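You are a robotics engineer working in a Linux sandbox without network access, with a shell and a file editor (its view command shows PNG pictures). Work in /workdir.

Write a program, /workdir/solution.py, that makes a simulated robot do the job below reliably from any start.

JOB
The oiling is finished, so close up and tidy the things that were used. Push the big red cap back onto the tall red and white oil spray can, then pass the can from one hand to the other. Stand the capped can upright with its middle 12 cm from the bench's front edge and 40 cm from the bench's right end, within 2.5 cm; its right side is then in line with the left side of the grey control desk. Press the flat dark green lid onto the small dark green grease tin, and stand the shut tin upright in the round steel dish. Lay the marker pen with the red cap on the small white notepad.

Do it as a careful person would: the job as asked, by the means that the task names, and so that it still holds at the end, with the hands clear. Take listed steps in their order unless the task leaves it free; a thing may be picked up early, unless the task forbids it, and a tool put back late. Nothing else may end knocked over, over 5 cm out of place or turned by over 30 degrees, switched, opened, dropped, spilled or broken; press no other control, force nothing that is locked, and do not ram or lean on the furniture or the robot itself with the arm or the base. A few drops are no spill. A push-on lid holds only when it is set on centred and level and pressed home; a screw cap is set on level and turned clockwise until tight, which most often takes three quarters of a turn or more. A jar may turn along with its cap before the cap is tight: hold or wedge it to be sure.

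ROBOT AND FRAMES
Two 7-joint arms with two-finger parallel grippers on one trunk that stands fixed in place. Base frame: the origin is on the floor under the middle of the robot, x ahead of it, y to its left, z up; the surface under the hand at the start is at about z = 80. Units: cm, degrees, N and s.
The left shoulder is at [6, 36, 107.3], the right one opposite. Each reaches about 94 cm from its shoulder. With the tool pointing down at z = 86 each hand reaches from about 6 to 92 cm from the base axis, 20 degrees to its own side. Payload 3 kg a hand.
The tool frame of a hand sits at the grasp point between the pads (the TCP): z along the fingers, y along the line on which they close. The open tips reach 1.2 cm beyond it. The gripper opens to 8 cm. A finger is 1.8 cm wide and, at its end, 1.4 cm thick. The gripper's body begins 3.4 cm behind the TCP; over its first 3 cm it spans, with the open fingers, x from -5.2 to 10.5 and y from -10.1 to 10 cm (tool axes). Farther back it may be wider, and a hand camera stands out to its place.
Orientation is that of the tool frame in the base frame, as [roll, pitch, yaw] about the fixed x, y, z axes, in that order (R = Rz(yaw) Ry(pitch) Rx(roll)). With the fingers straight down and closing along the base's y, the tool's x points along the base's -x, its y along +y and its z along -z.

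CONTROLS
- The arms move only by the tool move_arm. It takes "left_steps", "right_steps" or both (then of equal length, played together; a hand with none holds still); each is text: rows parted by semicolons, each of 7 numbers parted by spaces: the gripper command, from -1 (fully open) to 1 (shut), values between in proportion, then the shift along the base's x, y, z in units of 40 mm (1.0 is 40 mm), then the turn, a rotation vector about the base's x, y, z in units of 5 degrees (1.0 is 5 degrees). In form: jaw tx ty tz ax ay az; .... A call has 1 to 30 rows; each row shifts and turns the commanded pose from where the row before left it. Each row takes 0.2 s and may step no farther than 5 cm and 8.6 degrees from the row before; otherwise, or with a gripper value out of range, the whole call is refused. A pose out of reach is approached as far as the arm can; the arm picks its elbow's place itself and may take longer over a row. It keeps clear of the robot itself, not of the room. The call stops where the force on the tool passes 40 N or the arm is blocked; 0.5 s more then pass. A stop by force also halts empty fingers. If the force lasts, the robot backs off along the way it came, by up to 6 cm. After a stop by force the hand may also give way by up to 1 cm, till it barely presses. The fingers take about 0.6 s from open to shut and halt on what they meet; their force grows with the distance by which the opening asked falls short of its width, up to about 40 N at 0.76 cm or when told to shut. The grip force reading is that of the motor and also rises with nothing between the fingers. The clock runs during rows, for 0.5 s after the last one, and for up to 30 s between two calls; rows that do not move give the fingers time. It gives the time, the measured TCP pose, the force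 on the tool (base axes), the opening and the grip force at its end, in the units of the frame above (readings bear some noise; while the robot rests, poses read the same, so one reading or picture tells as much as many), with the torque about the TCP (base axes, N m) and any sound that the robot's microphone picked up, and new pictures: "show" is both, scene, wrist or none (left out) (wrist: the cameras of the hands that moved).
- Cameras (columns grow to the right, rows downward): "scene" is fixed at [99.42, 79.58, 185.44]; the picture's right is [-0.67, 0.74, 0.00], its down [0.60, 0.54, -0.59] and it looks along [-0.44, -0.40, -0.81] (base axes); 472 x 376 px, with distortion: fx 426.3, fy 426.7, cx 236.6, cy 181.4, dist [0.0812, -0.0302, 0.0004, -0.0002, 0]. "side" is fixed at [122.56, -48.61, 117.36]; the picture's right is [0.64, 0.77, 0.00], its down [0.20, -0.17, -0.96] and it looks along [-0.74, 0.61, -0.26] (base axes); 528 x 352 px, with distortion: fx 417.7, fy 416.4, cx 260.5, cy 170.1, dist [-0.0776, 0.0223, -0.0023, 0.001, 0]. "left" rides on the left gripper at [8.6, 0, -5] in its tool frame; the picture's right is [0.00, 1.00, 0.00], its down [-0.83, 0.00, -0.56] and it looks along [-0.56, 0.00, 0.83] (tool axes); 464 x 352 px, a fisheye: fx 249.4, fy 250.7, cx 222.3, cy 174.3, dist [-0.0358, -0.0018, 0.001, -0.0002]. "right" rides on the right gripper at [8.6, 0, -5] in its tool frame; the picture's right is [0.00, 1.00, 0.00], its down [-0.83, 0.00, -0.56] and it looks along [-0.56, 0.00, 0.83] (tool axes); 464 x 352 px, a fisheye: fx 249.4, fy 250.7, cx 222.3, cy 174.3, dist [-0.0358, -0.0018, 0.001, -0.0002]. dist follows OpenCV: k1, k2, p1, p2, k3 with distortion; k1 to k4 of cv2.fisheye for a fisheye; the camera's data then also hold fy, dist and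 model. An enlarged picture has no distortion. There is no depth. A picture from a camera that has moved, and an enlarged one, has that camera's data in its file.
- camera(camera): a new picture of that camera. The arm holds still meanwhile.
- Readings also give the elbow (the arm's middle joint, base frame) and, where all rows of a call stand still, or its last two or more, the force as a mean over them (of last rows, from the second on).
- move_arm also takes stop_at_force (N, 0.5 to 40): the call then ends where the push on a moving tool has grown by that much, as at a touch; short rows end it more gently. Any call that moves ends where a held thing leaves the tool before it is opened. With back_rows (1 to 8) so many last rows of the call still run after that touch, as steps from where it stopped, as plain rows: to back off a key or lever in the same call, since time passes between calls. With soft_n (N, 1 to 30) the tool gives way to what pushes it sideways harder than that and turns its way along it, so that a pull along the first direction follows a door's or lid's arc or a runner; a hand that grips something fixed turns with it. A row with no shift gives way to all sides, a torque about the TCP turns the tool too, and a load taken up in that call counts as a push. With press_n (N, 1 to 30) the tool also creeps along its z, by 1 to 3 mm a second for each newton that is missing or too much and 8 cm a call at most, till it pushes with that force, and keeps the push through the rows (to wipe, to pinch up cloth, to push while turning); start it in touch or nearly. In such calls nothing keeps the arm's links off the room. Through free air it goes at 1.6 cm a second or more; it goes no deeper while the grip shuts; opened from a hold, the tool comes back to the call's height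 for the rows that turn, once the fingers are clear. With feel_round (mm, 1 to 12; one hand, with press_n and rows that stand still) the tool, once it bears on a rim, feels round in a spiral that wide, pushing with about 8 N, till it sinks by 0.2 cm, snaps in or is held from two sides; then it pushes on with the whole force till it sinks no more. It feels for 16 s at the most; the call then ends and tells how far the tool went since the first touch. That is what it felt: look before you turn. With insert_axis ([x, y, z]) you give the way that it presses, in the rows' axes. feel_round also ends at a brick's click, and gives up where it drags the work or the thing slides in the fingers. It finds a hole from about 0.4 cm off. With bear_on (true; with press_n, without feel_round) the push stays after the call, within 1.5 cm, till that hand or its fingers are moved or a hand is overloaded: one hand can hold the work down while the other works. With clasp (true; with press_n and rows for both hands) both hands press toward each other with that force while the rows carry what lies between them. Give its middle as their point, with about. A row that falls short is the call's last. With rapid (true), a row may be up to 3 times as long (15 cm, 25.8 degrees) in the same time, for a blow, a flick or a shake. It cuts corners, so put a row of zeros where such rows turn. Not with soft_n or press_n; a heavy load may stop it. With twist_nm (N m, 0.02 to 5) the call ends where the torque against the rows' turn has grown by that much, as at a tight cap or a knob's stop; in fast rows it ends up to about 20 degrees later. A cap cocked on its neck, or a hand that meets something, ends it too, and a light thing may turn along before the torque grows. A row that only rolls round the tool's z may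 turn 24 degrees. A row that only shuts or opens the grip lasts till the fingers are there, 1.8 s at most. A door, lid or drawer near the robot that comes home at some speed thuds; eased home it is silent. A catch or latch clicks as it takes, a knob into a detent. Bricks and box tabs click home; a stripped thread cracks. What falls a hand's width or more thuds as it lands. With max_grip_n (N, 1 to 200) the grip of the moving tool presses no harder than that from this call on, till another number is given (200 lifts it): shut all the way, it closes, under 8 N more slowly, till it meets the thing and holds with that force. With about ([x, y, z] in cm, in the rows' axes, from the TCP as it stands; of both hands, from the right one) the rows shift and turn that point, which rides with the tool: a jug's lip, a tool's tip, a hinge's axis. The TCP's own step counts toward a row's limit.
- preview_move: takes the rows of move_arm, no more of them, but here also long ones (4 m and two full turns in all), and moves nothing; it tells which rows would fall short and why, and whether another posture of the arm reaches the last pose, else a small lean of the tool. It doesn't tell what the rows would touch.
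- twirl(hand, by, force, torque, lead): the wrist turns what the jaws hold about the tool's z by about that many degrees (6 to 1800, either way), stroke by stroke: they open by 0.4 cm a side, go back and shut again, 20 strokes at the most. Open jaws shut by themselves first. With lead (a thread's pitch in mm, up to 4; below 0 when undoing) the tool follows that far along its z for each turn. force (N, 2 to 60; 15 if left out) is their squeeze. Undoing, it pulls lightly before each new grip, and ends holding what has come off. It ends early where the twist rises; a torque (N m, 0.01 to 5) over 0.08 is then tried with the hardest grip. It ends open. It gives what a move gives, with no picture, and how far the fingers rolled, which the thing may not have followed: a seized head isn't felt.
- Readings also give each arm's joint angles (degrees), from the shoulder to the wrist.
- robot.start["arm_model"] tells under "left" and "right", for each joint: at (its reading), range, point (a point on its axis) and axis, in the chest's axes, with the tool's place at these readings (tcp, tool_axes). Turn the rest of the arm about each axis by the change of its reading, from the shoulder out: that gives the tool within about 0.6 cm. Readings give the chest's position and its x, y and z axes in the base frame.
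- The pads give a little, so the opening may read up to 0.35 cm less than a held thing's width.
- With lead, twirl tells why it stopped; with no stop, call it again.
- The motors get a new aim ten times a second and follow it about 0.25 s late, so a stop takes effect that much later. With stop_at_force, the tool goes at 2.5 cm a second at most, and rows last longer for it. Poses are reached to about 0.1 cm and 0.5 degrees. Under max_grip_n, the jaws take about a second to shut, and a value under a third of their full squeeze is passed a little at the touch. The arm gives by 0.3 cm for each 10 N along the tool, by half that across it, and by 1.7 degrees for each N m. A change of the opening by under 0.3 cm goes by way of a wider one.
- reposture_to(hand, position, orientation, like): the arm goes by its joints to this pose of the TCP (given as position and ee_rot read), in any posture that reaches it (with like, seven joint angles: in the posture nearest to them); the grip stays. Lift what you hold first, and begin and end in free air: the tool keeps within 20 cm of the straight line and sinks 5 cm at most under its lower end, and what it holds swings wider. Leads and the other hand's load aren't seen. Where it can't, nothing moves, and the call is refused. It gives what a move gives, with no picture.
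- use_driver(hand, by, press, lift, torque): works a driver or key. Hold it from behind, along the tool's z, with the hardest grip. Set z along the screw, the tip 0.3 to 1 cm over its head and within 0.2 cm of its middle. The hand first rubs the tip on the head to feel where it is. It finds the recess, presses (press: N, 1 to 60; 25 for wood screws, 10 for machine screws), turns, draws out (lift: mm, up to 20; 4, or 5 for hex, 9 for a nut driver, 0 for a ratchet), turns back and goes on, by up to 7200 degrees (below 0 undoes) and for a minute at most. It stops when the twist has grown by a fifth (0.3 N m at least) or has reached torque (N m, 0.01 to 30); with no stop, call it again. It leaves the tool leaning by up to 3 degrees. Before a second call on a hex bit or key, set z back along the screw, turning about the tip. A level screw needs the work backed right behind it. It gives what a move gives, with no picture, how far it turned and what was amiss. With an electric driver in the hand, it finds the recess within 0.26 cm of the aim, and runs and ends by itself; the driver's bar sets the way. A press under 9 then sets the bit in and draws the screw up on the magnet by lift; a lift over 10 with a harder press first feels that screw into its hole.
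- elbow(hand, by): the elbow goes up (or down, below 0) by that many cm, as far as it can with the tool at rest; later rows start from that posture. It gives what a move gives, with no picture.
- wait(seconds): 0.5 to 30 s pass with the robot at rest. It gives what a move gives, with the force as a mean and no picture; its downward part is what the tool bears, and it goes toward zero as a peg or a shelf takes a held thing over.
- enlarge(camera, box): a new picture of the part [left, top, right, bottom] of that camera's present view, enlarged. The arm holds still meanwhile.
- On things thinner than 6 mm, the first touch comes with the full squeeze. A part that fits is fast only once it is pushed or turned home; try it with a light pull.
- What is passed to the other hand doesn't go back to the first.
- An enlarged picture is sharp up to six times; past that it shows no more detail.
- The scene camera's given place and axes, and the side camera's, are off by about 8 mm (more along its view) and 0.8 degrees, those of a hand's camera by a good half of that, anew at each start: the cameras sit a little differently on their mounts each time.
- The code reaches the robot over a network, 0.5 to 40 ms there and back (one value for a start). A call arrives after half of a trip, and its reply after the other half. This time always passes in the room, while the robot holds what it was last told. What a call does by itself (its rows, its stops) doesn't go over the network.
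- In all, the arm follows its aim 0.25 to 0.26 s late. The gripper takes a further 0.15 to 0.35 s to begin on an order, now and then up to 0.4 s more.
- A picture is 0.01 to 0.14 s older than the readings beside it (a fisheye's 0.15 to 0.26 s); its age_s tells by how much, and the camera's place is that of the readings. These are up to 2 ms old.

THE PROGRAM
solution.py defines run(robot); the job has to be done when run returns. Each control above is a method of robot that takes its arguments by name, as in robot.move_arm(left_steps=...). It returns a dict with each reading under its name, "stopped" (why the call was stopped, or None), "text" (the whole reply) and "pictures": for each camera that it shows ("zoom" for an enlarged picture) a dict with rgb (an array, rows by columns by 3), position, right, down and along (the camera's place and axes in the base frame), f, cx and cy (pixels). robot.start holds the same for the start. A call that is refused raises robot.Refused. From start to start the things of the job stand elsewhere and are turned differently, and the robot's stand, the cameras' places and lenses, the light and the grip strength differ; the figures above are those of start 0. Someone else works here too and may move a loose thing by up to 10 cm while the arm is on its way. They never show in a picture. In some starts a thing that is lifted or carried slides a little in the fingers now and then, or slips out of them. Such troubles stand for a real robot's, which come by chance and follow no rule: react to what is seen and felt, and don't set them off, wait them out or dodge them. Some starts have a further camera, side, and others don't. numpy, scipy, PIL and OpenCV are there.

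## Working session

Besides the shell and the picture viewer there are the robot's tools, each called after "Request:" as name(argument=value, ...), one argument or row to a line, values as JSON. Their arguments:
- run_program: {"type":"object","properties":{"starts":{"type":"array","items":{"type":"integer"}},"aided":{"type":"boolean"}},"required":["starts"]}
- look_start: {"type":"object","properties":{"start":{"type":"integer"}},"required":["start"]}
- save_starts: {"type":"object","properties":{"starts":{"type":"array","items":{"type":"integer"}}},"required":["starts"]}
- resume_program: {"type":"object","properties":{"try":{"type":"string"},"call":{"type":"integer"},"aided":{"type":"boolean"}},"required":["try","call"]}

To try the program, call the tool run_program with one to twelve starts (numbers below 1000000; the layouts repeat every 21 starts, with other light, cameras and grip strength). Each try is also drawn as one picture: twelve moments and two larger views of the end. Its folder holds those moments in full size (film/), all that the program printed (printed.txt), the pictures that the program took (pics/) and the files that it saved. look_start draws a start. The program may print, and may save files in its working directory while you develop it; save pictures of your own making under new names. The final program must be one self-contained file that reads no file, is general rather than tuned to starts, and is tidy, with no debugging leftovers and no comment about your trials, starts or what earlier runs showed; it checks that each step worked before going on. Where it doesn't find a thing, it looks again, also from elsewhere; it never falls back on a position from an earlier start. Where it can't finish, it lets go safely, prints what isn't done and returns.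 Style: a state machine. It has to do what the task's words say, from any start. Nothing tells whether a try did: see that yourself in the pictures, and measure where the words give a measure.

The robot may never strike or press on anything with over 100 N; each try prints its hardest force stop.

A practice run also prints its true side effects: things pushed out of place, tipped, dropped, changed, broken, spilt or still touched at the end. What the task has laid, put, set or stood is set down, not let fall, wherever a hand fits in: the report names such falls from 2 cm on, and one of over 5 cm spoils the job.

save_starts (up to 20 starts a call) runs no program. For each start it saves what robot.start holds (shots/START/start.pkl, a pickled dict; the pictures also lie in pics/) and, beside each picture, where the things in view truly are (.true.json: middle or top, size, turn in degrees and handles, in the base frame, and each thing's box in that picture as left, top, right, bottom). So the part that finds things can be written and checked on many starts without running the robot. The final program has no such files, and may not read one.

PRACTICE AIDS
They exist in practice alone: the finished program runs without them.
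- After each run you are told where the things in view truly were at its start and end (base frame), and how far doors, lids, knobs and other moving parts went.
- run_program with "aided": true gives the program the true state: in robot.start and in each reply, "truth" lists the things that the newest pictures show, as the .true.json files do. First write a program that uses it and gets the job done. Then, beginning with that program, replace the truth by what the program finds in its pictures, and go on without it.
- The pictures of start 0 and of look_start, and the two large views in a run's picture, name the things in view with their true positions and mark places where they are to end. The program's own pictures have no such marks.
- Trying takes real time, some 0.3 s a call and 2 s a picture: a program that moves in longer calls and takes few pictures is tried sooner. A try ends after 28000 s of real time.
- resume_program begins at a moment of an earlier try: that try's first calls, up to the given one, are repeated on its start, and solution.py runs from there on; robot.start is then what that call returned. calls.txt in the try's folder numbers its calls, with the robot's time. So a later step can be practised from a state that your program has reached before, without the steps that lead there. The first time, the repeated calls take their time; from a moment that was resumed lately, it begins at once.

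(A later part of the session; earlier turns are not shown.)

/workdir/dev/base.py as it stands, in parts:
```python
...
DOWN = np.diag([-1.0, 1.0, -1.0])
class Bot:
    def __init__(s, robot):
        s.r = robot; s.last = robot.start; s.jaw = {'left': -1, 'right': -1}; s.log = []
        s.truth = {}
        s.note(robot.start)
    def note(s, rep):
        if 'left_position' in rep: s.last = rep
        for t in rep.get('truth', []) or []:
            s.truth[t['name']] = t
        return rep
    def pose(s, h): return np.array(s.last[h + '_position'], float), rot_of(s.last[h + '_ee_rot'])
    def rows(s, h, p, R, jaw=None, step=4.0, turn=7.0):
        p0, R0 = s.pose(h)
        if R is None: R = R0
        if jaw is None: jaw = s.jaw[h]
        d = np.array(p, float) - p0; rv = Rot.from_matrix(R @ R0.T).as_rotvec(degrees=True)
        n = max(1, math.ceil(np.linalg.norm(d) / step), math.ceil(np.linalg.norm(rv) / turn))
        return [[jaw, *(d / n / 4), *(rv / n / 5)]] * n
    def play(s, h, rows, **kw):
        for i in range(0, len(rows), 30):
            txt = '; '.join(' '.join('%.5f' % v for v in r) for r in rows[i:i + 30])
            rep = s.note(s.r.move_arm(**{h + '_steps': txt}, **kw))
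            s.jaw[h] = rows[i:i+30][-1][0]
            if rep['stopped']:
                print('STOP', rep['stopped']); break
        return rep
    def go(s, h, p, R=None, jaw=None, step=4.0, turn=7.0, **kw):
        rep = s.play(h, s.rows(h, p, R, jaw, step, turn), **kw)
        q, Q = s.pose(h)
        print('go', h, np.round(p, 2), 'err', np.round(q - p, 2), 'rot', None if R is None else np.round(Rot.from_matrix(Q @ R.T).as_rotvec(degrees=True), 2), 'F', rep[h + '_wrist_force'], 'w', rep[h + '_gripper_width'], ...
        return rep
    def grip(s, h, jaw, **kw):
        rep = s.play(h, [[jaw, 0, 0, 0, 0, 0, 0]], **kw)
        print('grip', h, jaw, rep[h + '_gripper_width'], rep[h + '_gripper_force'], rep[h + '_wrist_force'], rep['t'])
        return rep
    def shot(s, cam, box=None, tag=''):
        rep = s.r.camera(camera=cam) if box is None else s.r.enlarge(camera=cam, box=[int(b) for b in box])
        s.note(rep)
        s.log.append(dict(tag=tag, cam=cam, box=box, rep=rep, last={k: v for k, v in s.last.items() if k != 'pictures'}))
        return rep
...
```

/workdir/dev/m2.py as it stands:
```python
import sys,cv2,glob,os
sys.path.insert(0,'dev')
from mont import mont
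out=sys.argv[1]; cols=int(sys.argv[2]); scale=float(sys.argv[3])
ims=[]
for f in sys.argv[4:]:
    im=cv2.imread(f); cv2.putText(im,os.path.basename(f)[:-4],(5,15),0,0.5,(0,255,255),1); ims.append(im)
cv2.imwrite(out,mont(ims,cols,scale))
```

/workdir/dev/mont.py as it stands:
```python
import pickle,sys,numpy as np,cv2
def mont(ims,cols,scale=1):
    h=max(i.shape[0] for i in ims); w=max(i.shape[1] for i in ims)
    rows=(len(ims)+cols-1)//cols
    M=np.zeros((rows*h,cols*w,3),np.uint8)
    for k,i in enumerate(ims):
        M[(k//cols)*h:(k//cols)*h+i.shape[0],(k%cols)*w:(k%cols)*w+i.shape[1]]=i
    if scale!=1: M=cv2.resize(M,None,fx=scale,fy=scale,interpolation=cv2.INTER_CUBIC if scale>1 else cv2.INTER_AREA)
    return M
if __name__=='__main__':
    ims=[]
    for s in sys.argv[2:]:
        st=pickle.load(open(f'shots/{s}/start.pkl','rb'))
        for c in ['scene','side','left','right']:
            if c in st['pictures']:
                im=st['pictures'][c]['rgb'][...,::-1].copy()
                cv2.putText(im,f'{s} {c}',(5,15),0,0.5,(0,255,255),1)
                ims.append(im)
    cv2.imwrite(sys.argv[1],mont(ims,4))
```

Request:
run_program(
  starts=[0],
  aided=true,
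)

```text
start 0: the program ran to its end; ended at 43 s after 47 calls; force stops 2, the hardest at 49 N; side effects: none; picture: runs/004_start0/film.png
truly, at the start (base frame, cm): penetrating oil can middle [66.2, 23.0, 88.1], turned -90.0 degrees; front of the bench top [58.2, 35.0, 80.0], turned -90.0 degrees; grease tin middle [68.1, 5.5, 82.5], turned 39.0 degrees; parts dish top [52.3, 11.7, 81.4], turned -176.0 degrees; marker pen middle [68.0, -21.0, 80.9], turned -90.0 degrees; pad of test records middle [55.6, -15.9, 80.4], turned 87.0 degrees; grease tin lid middle [67.0, -7.0, 80.5], turned -90.0 degrees; end cap middle [81.7, -15.6, 82.9], turned -90.0 degrees; end cap middle [81.5, -20.6, 82.9], turned -50.0 degrees; steel parts dish middle [52.3, 11.7, 82.1], turned -176.0 degrees; end cap middle [81.7, -25.6, 82.9], turned -10.0 degrees; finished cylinder middle [81.7, -15.6, 81.5], turned -90.0 degrees; tray of finished cylinders middle [79.2, -20.5, 80.6], turned -90.0 degrees; finished cylinder middle [81.5, -20.6, 81.5], turned -50.0 degrees; lid middle [65.0, 35.0, 82.3], turned -90.0 degrees; finished cylinder middle [81.7, -25.6, 81.5], turned -10.0 degrees
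truly, at the end (base frame, cm): penetrating oil can middle [66.2, 22.9, 88.1], turned -82.0 degrees; front of the bench top [58.2, 35.0, 80.0], turned -90.0 degrees; grease tin middle [68.1, 5.5, 82.5], turned 39.0 degrees; parts dish top [52.3, 11.7, 81.4], turned -176.0 degrees; marker pen middle [68.0, -21.0, 80.9], turned -90.0 degrees; pad of test records middle [55.6, -15.9, 80.4], turned 87.0 degrees; lid middle [66.2, 22.9, 95.3], turned -90.0 degrees; upper coils middle [92.0, 21.4, 92.9], slid to 0.0 (shut 0.0, open 0.8); coil spring middle [92.0, 21.4, 92.1], turned -90.0 degrees; steel parts dish middle [52.3, 11.7, 82.1], turned -176.0 degrees; grease tin lid middle [67.0, -7.0, 80.5], turned -90.0 degrees; spring feeder slide middle [92.0, 22.6, 82.6], slid to 0.0 (shut 0.0, open 6.6); end cap middle [81.7, -15.6, 82.9], turned -90.0 degrees; end cap middle [81.5, -20.6, 82.9], turned -50.0 degrees; end cap middle [81.7, -25.6, 82.9], turned -10.0 degrees; finished cylinder middle [81.7, -15.6, 81.5], turned -90.0 degrees
truly, parts that move: upper coils slides from 0 (shut) to 8 (open) mm: 0 at the start, 0 to 0 on the way, 0 at the end; spring feeder slide slides from 0 (shut) to 66 (open) mm: 0 at the start, 0 to 0 on the way, 0 at the end
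 [7.9, 19.1, 4.7, 110.8, -2.6, 49.9, 14. {'left_mean force': [-1.76, -1.33, 13.4], 'right_mean force': [0.13, -0.1, -0.05], "left joints allow a turn about the tool's z of": [250.0, -110.0], 'heard': 'snap', 'stops so far': '2, the hardest at 49 N'}
{'name': 'lid', 'centre': [66.5, 22.9, 95.3], 'size': [6.6, 6.6, 4.6], 'yaw': -90.0, 'tilt': 0, 'foot_top_z': [93.0, 97.6]} {'name': 'penetrating oil can', 'centre': [66.4, 22.9, 88.1], 'size': [6.6, 6.6, 16.2], 'yaw': -82.0, 'tilt': 0, 'foot_top_z': [80.0, 96.2]}
t: 35.7
left_position: [66.42, 22.87, 95.62]
left_ee_rot: [179.7, 0.9, 180.0]
left_wrist_force: [-5.5, -1.1, 29.5]
left_mean force: [-5.63, -1.4, 28.99]
left_wrist_torque: [0.21, -0.01, 0.07]
left_gripper_width: 6.56
left_gripper_force: 40.2
left_joint angles: [7.9, 19.1, 4.7, 110.9, -2.6, 49.3, 14. {'left_mean force': [-5.63, -1.4, 28.99], 'right_mean force': [0.03, -0.01, 0.0], "left joints allow a turn about the tool's z of": [250.0, -110.0], 'stops so far': '2, the hardest at 49 N'}
{'name': 'lid', 'centre': [66.5, 22.9, 95.3], 'size': [6.6, 6.6, 4.6], 'yaw': -90.0, 'tilt': 0, 'foot_top_z': [93.0, 97.6]} {'name': 'penetrating oil can', 'centre': [66.5, 22.9, 88.1], 'size': [6.6, 6.6, 16.2], 'yaw': -82.0, 'tilt': 0, 'foot_top_z': [80.0, 96.2]}
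go left [66.42 22.87 97.62] err [-0.28  0.2  -1.81] rot [-0.2  0.8  0.3] F [0.5, 0.4, -3.0] w 6.56 t 37.0 [7.4, 19.0, 4.9, 110.3, -1.5, 51.5, 13.4]
[66.17, 23.06, 95.86] [0.6, 1.4, -2.7]
{'name': 'lid', 'centre': [66.3, 23.1, 95.5], 'size': [6.6, 6.6, 4.6], 'yaw': -90.0, 'tilt': 1, 'foot_top_z': [93.2, 97.9]} {'name': 'penetrating oil can', 'centre': [66.1, 23.0, 88.3], 'size': [6.6, 6.6, 16.2], 'yaw': -82.0, 'tilt': 1, 'foot_top_z': [80.1, 96.5]}
STOP stopped in row 3 (left hand): the force on the tool changed by as much as was asked; the commanded pose now lies on the row's line, as far along as the tool got
go left [66.42 22.87 94.62] err [-0.13  0.16  1.05] rot [-0.2  0.7  0.3] F [0.1, 0.0, -1.6] w 6.56 t 40.7 [7.5, 19.3, 4.9, 110.1, -1.7, 51.3, 13.5]
grip left -1 8.01 0.1 [-0.8, -0.7, 1.3] 41.8
go left [ 66.42  22.87 105.62] err [-0.05 -0.07 -0.18] rot [ 0.1  0.1 -0.2] F [-0.6, 0.2, -0.6] w 8.01 t 42.9 [7.5, 12.9, 5.2, 104.2, -1.4, 63.0, 13.1]
{'name': 'lid', 'centre': [66.2, 22.9, 95.3], 'size': [6.6, 6.6, 4.6], 'yaw': -90.0, 'tilt': 0, 'foot_top_z': [93.0, 97.6]} {'name': 'penetrating oil can', 'centre': [66.2, 22.9, 88.1], 'size': [6.6, 6.6, 16.2], 'yaw': -82.0, 'tilt': 0, 'foot_top_z': [80.0, 96.1]}
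```

```bash
cd /workdir; d=$(ls -d runs/* | tail -1); cat $d/printed.txt | cut -c1-500 | grep -v '^right_\|^chest\|^left_elbow'; python3 dev/m2.py dev/a.png 5 0.8 $(ls $d/pics/*.png | tail -n +5)
```

```text
go left [ 65.  35. 100.] err [ 0.07 -0.19 -0.11] rot [ 0.   0.1 -0. ] F [1.0, -0.3, -0.6] w 7.99 t 1.9 [-0.1, 11.6, 1.3, 114.6, -0.3, 54.0, 1.3]
go left [ 65.  35. 100.] err [-0.1  -0.03  0.  ] rot [ 0. -0. -0.] F [-0.3, -0.6, 0.4] w 7.99 t 2.6 [-0.2, 11.2, 1.3, 115.0, -0.3, 53.8, 1.2]
go left [ 65.  35. 100.] err [-0.04  0.12  0.  ] rot [ 0. -0. -0.] F [-0.2, -0.6, 0.2] w 7.99 t 3.4 [-0.3, 11.3, 1.2, 114.8, -0.3, 53.9, 1.0]
go left [ 65.  35. 100.] err [-0.01  0.11  0.09] rot [ 0. -0. -0.] F [-0.7, -0.1, -0.4] w 7.99 t 4.1 [-0.3, 11.3, 1.2, 114.7, -0.3, 54.0, 1.1]
[65.0, 35.13, 100.09] [-0.1, 0.3, 0.2]
[65.0, 35.13, 100.09] [0.9, -0.6, -0.4]
[65.13, 35.11, 100.11]
[65.13, 35.11, 100.1]
[65.13, 35.12, 100.1]
[65.13, 35.12, 100.1]
[65.08, 35.03, 100.18]
[64.97, 35.1, 100.18]
STOP stopped in row 4 (left hand): the force on the tool passed its limit at 40 N (the readings are from after the stop); the commanded pose is now the measured one
go left [65. 35. 88.] err [0.15 0.24 1.39] rot [-0.3  0.  -0. ] F [-0.1, 1.8, 1.8] w 7.99 t 13.3 [-0.4, 21.1, 1.1, 118.2, -0.2, 40.7, 0.8]
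go left [65. 35. 88.] err [ 0.34 -0.09  1.01] rot [-2.6  -0.9  -0.22] F [-0.3, 1.7, 17.9] w 7.99 t 14.0 [-1.8, 21.6, 2.5, 118.5, 2.7, 39.1, -1.8]
STOP stopped in row 3 (left hand): the force on the tool passed its limit at 49 N (the readings are from after the stop); the commanded pose is now the measured one
go left [65.  35.  82.6] err [ 0.66 -0.25  6.03] rot [-5.31 -2.18 -0.6 ] F [0.5, -0.4, -0.3] w 7.99 t 15.0 [-4.1, 22.0, 4.5, 118.9, 6.0, 37.1, -5.3]
go left [65.  35.  82.6] err [-0.09  0.17  0.  ] rot [ 0.8  0.2 -0. ] F [0.7, 0.2, 0.5] w 7.99 t 16.5 [0.6, 28.6, 0.3, 118.4, -1.6, 33.1, 2.2]
grip left 1 6.56 40.4 [0.3, -1.0, -0.3] 18.1
t: 18.1
left_position: [64.9, 35.19, 82.64]
left_ee_rot: [179.2, -0.2, -180.0]
left_wrist_force: [0.3, -1.0, -0.3]
left_mean force: [-0.02, -0.04, 0.1]
left_wrist_torque: [0.02, 0.0, 0.04]
left_gripper_width: 6.56
left_gripper_force: 40.4
left_joint angles: [0.7, 28.6, 0.2, 118.4, -1.7, 33.2, 2.3]
left joints allow a turn about the tool's z of: [250.0, -150.0]
stops so far: 2, the hardest at 49 N
go left [ 65.  35. 103.] err [-0.08 -0.16 -0.3 ] rot [0.1 0.  0. ] F [0.4, -0.2, -0.5] w 6.56 t 19.9 [0.5, 9.4, 0.7, 113.2, -0.3, 57.4, 1.3]
[64.93, 34.84, 102.7] [0.4, 0.3, 0.0]
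go left [ 66.2  23.  103. ] err [ 0.08 -0.04  0.11] rot [ 0.2 -0.1  0. ] F [-0.8, 0.2, -0.6] w 6.56 t 23.5 [7.5, 13.8, 5.1, 106.5, -1.6, 59.7, 13.3]
go left [ 66.2  23.  103. ] err [ 0.   -0.02  0.  ] rot [ 0.1 -0.1  0. ] F [-0.4, 0.4, -0.1] w 6.56 t 24.2 [7.5, 13.7, 5.1, 106.8, -1.5, 59.5, 13.2]
{'name': 'lid', 'centre': [66.3, 23.0, 102.7], 'size': [6.6, 6.6, 4.6], 'yaw': -90.0, 'tilt': 1, 'foot_top_z': [100.3, 105.0]}
go left [66.2 23.  98. ] err [-0.04  0.06  0.02] rot [-0.2  0.3  0. ] F [-0.3, -1.0, -0.2] w 6.56 t 25.9 [7.4, 17.1, 5.0, 109.7, -1.5, 53.5, 13.1]
go left [66.2 23.  98. ] err [0.11 0.06 0.05] rot [ 0.1 -0.1  0. ] F [0.3, 0.8, -0.5] w 6.56 t 26.7 [7.6, 17.1, 4.9, 109.7, -1.9, 53.2, 13.4]
{'name': 'lid', 'centre': [66.4, 23.0, 97.6], 'size': [6.6, 6.6, 4.6], 'yaw': -90.0, 'tilt': 1, 'foot_top_z': [95.3, 100.0]}
STOP stopped in row 4 (left hand): the force on the tool changed by as much as was asked; the commanded pose now lies on the row's line, as far along as the tool got
go left [66.2 23.  92. ] err [0.05 0.09 5.25] rot [ 0.1 -0.1  0. ] F [-0.6, -0.5, 0.2] w 6.56 t 28.1 [7.6, 17.6, 4.9, 110.2, -2.0, 52.2, 13.4]
t: 28.1
left_position: [66.25, 23.09, 97.25]
left_ee_rot: [179.9, 0.1, 180.0]
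left_wrist_force: [-0.6, -0.5, 0.2]
left_wrist_torque: [-0.01, -0.03, -0.03]
left_gripper_width: 6.56
left_gripper_force: 39.7
left_joint angles: [7.6, 17.6, 4.9, 110.2, -2.0, 52.2, 13.4]
{'name': 'lid', 'centre': [66.3, 23.1, 96.9], 'size': [6.6, 6.6, 4.6], 'yaw': -90.0, 'tilt': 1, 'foot_top_z': [94.6, 99.2]} {'name': 'penetrating oil can', 'centre': [66.7, 21.7, 88.1], 'size': [6.6, 6.6, 16.2], 'yaw': -93.0, 'tilt': 0, 'foot_top_z': [80.0, 96.1]}
t: 30.6
left_position: [66.38, 23.08, 97.17]
left_ee_rot: [-179.5, 0.5, -180.0]
left_wrist_force: [-0.5, -1.1, 9.9]
left_mean force: [-1.57, 0.24, 9.17]
left_wrist_torque: [-0.35, -0.08, -0.06]
left_gripper_width: 6.56
left_gripper_force: 40.1
left_joint angles: [7.3, 17.7, 5.0, 110.4, -1.5, 51.5, 1 {'left_mean force': [-1.57, 0.24, 9.17], 'right_mean force': [0.11, 0.04, -0.01], "left joints allow a turn about the tool's z of": [250.0, -110.0], 'stops so far': '2, the hardest at 49 N'}
{'name': 'lid', 'centre': [66.5, 23.1, 96.8], 'size': [6.6, 6.6, 4.6], 'yaw': -90.0, 'tilt': 1, 'foot_top_z': [94.4, 99.2]} {'name': 'penetrating oil can', 'centre': [66.7, 21.7, 88.1], 'size': [6.6, 6.6, 16.2], 'yaw': -93.0, 'tilt': 0, 'foot_top_z': [80.0, 96.2]}
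t: 33.1
left_position: [66.35, 22.89, 95.64]
left_ee_rot: [179.6, 0.4, -180.0]
left_wrist_force: [-2.8, -2.1, 19.4]
left_mean force: [-1.76, -1.33, 13.4]
left_wrist_torque: [0.23, 0.16, 0.05]
left_gripper_width: 6.56
left_gripper_force: 39.6
left_joint angles: [7.9, 19.1, 4.7, 110.8, -2.6, 49.9, 14. {'left_mean force': [-1.76, -1.33, 13.4], 'right_mean force': [0.13, -0.1, -0.05], "left joints allow a turn about the tool's z of": [250.0, -110.0], 'heard': 'snap', 'stops so far': '2, the hardest at 49 N'}
{'name': 'lid', 'centre': [66.5, 22.9, 95.3], 'size': [6.6, 6.6, 4.6], 'yaw': -90.0, 'tilt': 0, 'foot_top_z': [93.0, 97.6]} {'name': 'penetrating oil can', 'centre': [66.4, 22.9, 88.1], 'size': [6.6, 6.6, 16.2], 'yaw': -82.0, 'tilt': 0, 'foot_top_z': [80.0, 96.2]}
t: 35.7
left_position: [66.42, 22.87, 95.62]
left_ee_rot: [179.7, 0.9, 180.0]
left_wrist_force: [-5.5, -1.1, 29.5]
left_mean force: [-5.63, -1.4, 28.99]
left_wrist_torque: [0.21, -0.01, 0.07]
left_gripper_width: 6.56
left_gripper_force: 40.2
left_joint angles: [7.9, 19.1, 4.7, 110.9, -2.6, 49.3, 14. {'left_mean force': [-5.63, -1.4, 28.99], 'right_mean force': [0.03, -0.01, 0.0], "left joints allow a turn about the tool's z of": [250.0, -110.0], 'stops so far': '2, the hardest at 49 N'}
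{'name': 'lid', 'centre': [66.5, 22.9, 95.3], 'size': [6.6, 6.6, 4.6], 'yaw': -90.0, 'tilt': 0, 'foot_top_z': [93.0, 97.6]} {'name': 'penetrating oil can', 'centre': [66.5, 22.9, 88.1], 'size': [6.6, 6.6, 16.2], 'yaw': -82.0, 'tilt': 0, 'foot_top_z': [80.0, 96.2]}
go left [66.42 22.87 97.62] err [-0.28  0.2  -1.81] rot [-0.2  0.8  0.3] F [0.5, 0.4, -3.0] w 6.56 t 37.0 [7.4, 19.0, 4.9, 110.3, -1.5, 51.5, 13.4]
[66.17, 23.06, 95.86] [0.6, 1.4, -2.7]
{'name': 'lid', 'centre': [66.3, 23.1, 95.5], 'size': [6.6, 6.6, 4.6], 'yaw': -90.0, 'tilt': 1, 'foot_top_z': [93.2, 97.9]} {'name': 'penetrating oil can', 'centre': [66.1, 23.0, 88.3], 'size': [6.6, 6.6, 16.2], 'yaw': -82.0, 'tilt': 1, 'foot_top_z': [80.1, 96.5]}
STOP stopped in row 3 (left hand): the force on the tool changed by as much as was asked; the commanded pose now lies on the row's line, as far along as the tool got
go left [66.42 22.87 94.62] err [-0.13  0.16  1.05] rot [-0.2  0.7  0.3] F [0.1, 0.0, -1.6] w 6.56 t 40.7 [7.5, 19.3, 4.9, 110.1, -1.7, 51.3, 13.5]
grip left -1 8.01 0.1 [-0.8, -0.7, 1.3] 41.8
go left [ 66.42  22.87 105.62] err [-0.05 -0.07 -0.18] rot [ 0.1  0.1 -0.2] F [-0.6, 0.2, -0.6] w 8.01 t 42.9 [7.5, 12.9, 5.2, 104.2, -1.4, 63.0, 13.1]
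{'name': 'lid', 'centre': [66.2, 22.9, 95.3], 'size': [6.6, 6.6, 4.6], 'yaw': -90.0, 'tilt': 0, 'foot_top_z': [93.0, 97.6]} {'name': 'penetrating oil can', 'centre': [66.2, 22.9, 88.1], 'size': [6.6, 6.6, 16.2], 'yaw': -82.0, 'tilt': 0, 'foot_top_z': [80.0, 96.1]}
```

View /workdir/dev/a.png

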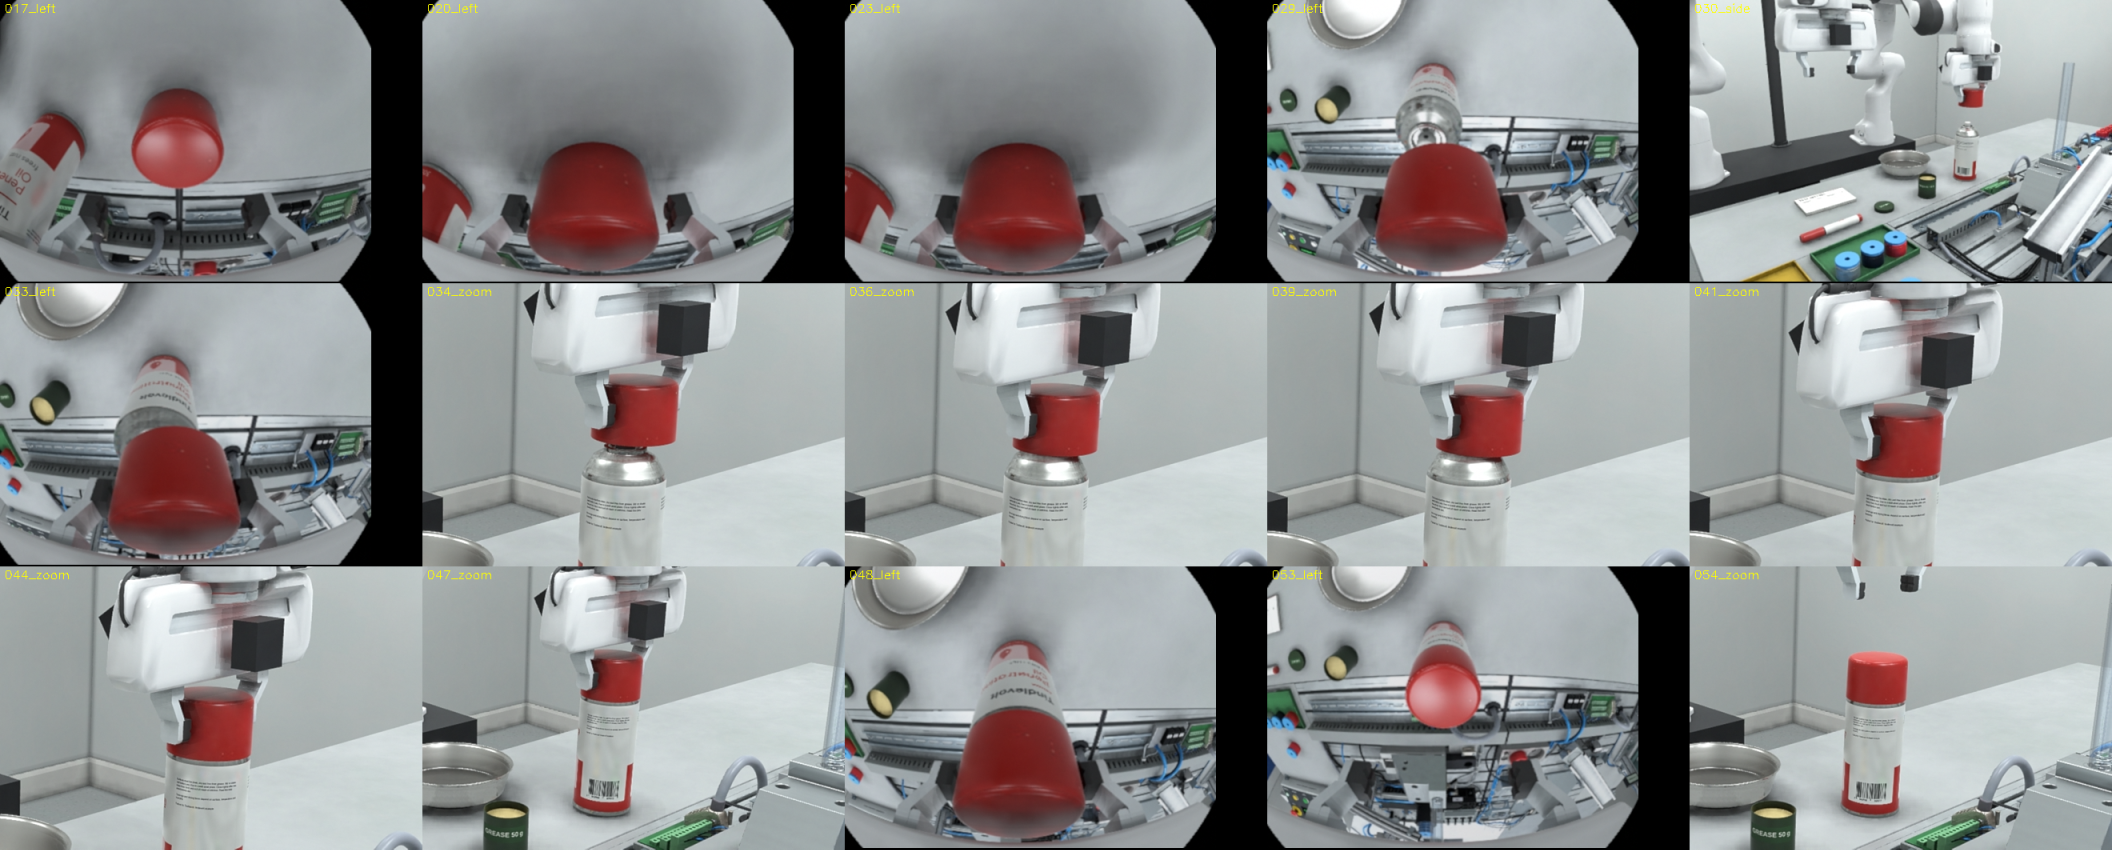

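```bash
cd /workdir; python3 - <<'E'
s=open('dev/base.py').read()
s=s.replace("s.truth = {}\n","s.truth = {}; s.cmd={h:s.pose(h) for h in ('left','right')}; s.v=True\n")
s=s.replace("p0, R0 = s.pose(h)\n        if R is None","p0, R0 = s.cmd[h]\n        if R is None")
s=s.replace("""            if rep['stopped']:
                print('STOP', rep['stopped']); break""","""            p,R=s.cmd[h]
            for r in rows[i:i+30]:
                p=p+4*np.array(r[1:4]); R=Rot.from_rotvec(5*np.array(r[4:7]),degrees=True).as_matrix()@R
            s.cmd[h]=(p,R)
            if rep['stopped'] or 'press_n' in kw: s.cmd[h]=s.pose(h)
            ex={k:v for k,v in rep.items() if k not in s.r.start and 'mean' not in k and 'joints allow' not in k and k!='stops so far'}
            if ex: print('EXTRA',ex)
            if rep['stopped']:
                print('STOP', rep['stopped'][:90]); break""")
s=s.replace("        print('go', h","        if s.v: print('go', h")
s+='''
    def fine(s,h,p,R,tol=0.06,n=5):
        for i in range(n):
            q,Q=s.pose(h); e=np.array(p)-q; rv=Rot.from_matrix(R@Q.T).as_rotvec(degrees=True)
            if np.linalg.norm(e)<tol and np.linalg.norm(rv)<0.4: break
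            s.play(h,[[s.jaw[h],*(e*0.7/4),*(rv*0.7/5)]])
        q,Q=s.pose(h); print('fine',i,np.round(q-p,2),np.round(Rot.from_matrix(Q@R.T).as_rotvec(degrees=True),1))
    def T(s,n):
        t=s.truth[n]; return t['centre'],t['tilt']
'''
open('dev/base.py','w').write(s)
E
cat dev/base.py > solution.py; cat >> solution.py <<'E'

def run(robot):
    b = Bot(robot); b.v=False
    h='right'
    rng=np.random.default_rng(int(abs(robot.start['right_position'][0]*100)))
    off=rng.choice([0.1,0.2,0.3,0.4]); ang=rng.choice([0,90]); feel=rng.choice([0,1])
    print('CASE',off,ang,feel)
    lid = np.array(b.truth['grease tin lid']['centre'])
    tin = np.array(b.truth['grease tin']['centre'])
    b.go('left',[45,40,120],DOWN)
    b.go(h, [lid[0], lid[1], 100], DOWN, jaw=-0.7)
    b.go(h, [lid[0], lid[1], 84], DOWN); b.shot(h)
    lid = np.array(b.truth['grease tin lid']['centre'])
    b.go(h, [lid[0], lid[1], 84], DOWN); b.fine(h,[lid[0], lid[1], 84], DOWN)
    b.go(h, [lid[0], lid[1], 79], DOWN, step=0.4, stop_at_force=3)
    p,_=b.pose(h); print('touch',p, b.last['right_wrist_force'])
    b.go(h, [lid[0], lid[1], p[2]+0.15], DOWN); b.fine(h,[lid[0], lid[1], p[2]+0.15], DOWN)
    b.grip(h,1)
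    b.go(h, [lid[0], lid[1], 89], DOWN)
    b.go(h, [tin[0], tin[1], 89], DOWN)
    b.shot(h); p,_=b.pose(h); print(p,b.T('grease tin lid'),b.T('grease tin'))
    tin = np.array(b.truth['grease tin']['centre'])
    inh=np.array(b.truth['grease tin lid']['centre'])-p
    tgt=np.array([tin[0]-inh[0]+off*math.cos(math.radians(ang)),tin[1]-inh[1]+off*math.sin(math.radians(ang)),85.85-inh[2]])
    b.go(h,tgt,DOWN); b.fine(h,tgt,DOWN); b.shot(h,[130,170,330,350]); print(b.T('grease tin lid'),b.T('grease tin'))
    b.go(h,tgt-[0,0,1.5],DOWN,step=0.15,stop_at_force=3); print('touch',b.pose(h)[0],b.last['right_wrist_force'])
    b.shot(h); print(b.T('grease tin lid'),b.T('grease tin'))
    if feel:
        r=b.play(h,[[1,0,0,0,0,0,0]]*10,press_n=22,feel_round=5)
    else:
        b.play(h,[[1,0,0,0,0,0,0]]*10,press_n=10); print('p10',b.pose(h)[0],b.last['right_wrist_force'])
        r=b.play(h,[[1,0,0,0,0,0,0]]*10,press_n=22)
    print('pressed',b.pose(h)[0],r['right_wrist_force'],r['right_wrist_torque'],r['t'])
    b.shot(h,[130,170,330,350]); print(b.T('grease tin lid'),b.T('grease tin'))
    p,_=b.pose(h)
    b.go(h,p+[0,0,3],DOWN,step=0.5); r=b.note(robot.wait(seconds=2)); print(r['right_position'],r['right_wrist_force'])
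    b.shot(h); print('END',b.T('grease tin lid'),b.T('grease tin'))
E
```

```text
(no output)
```

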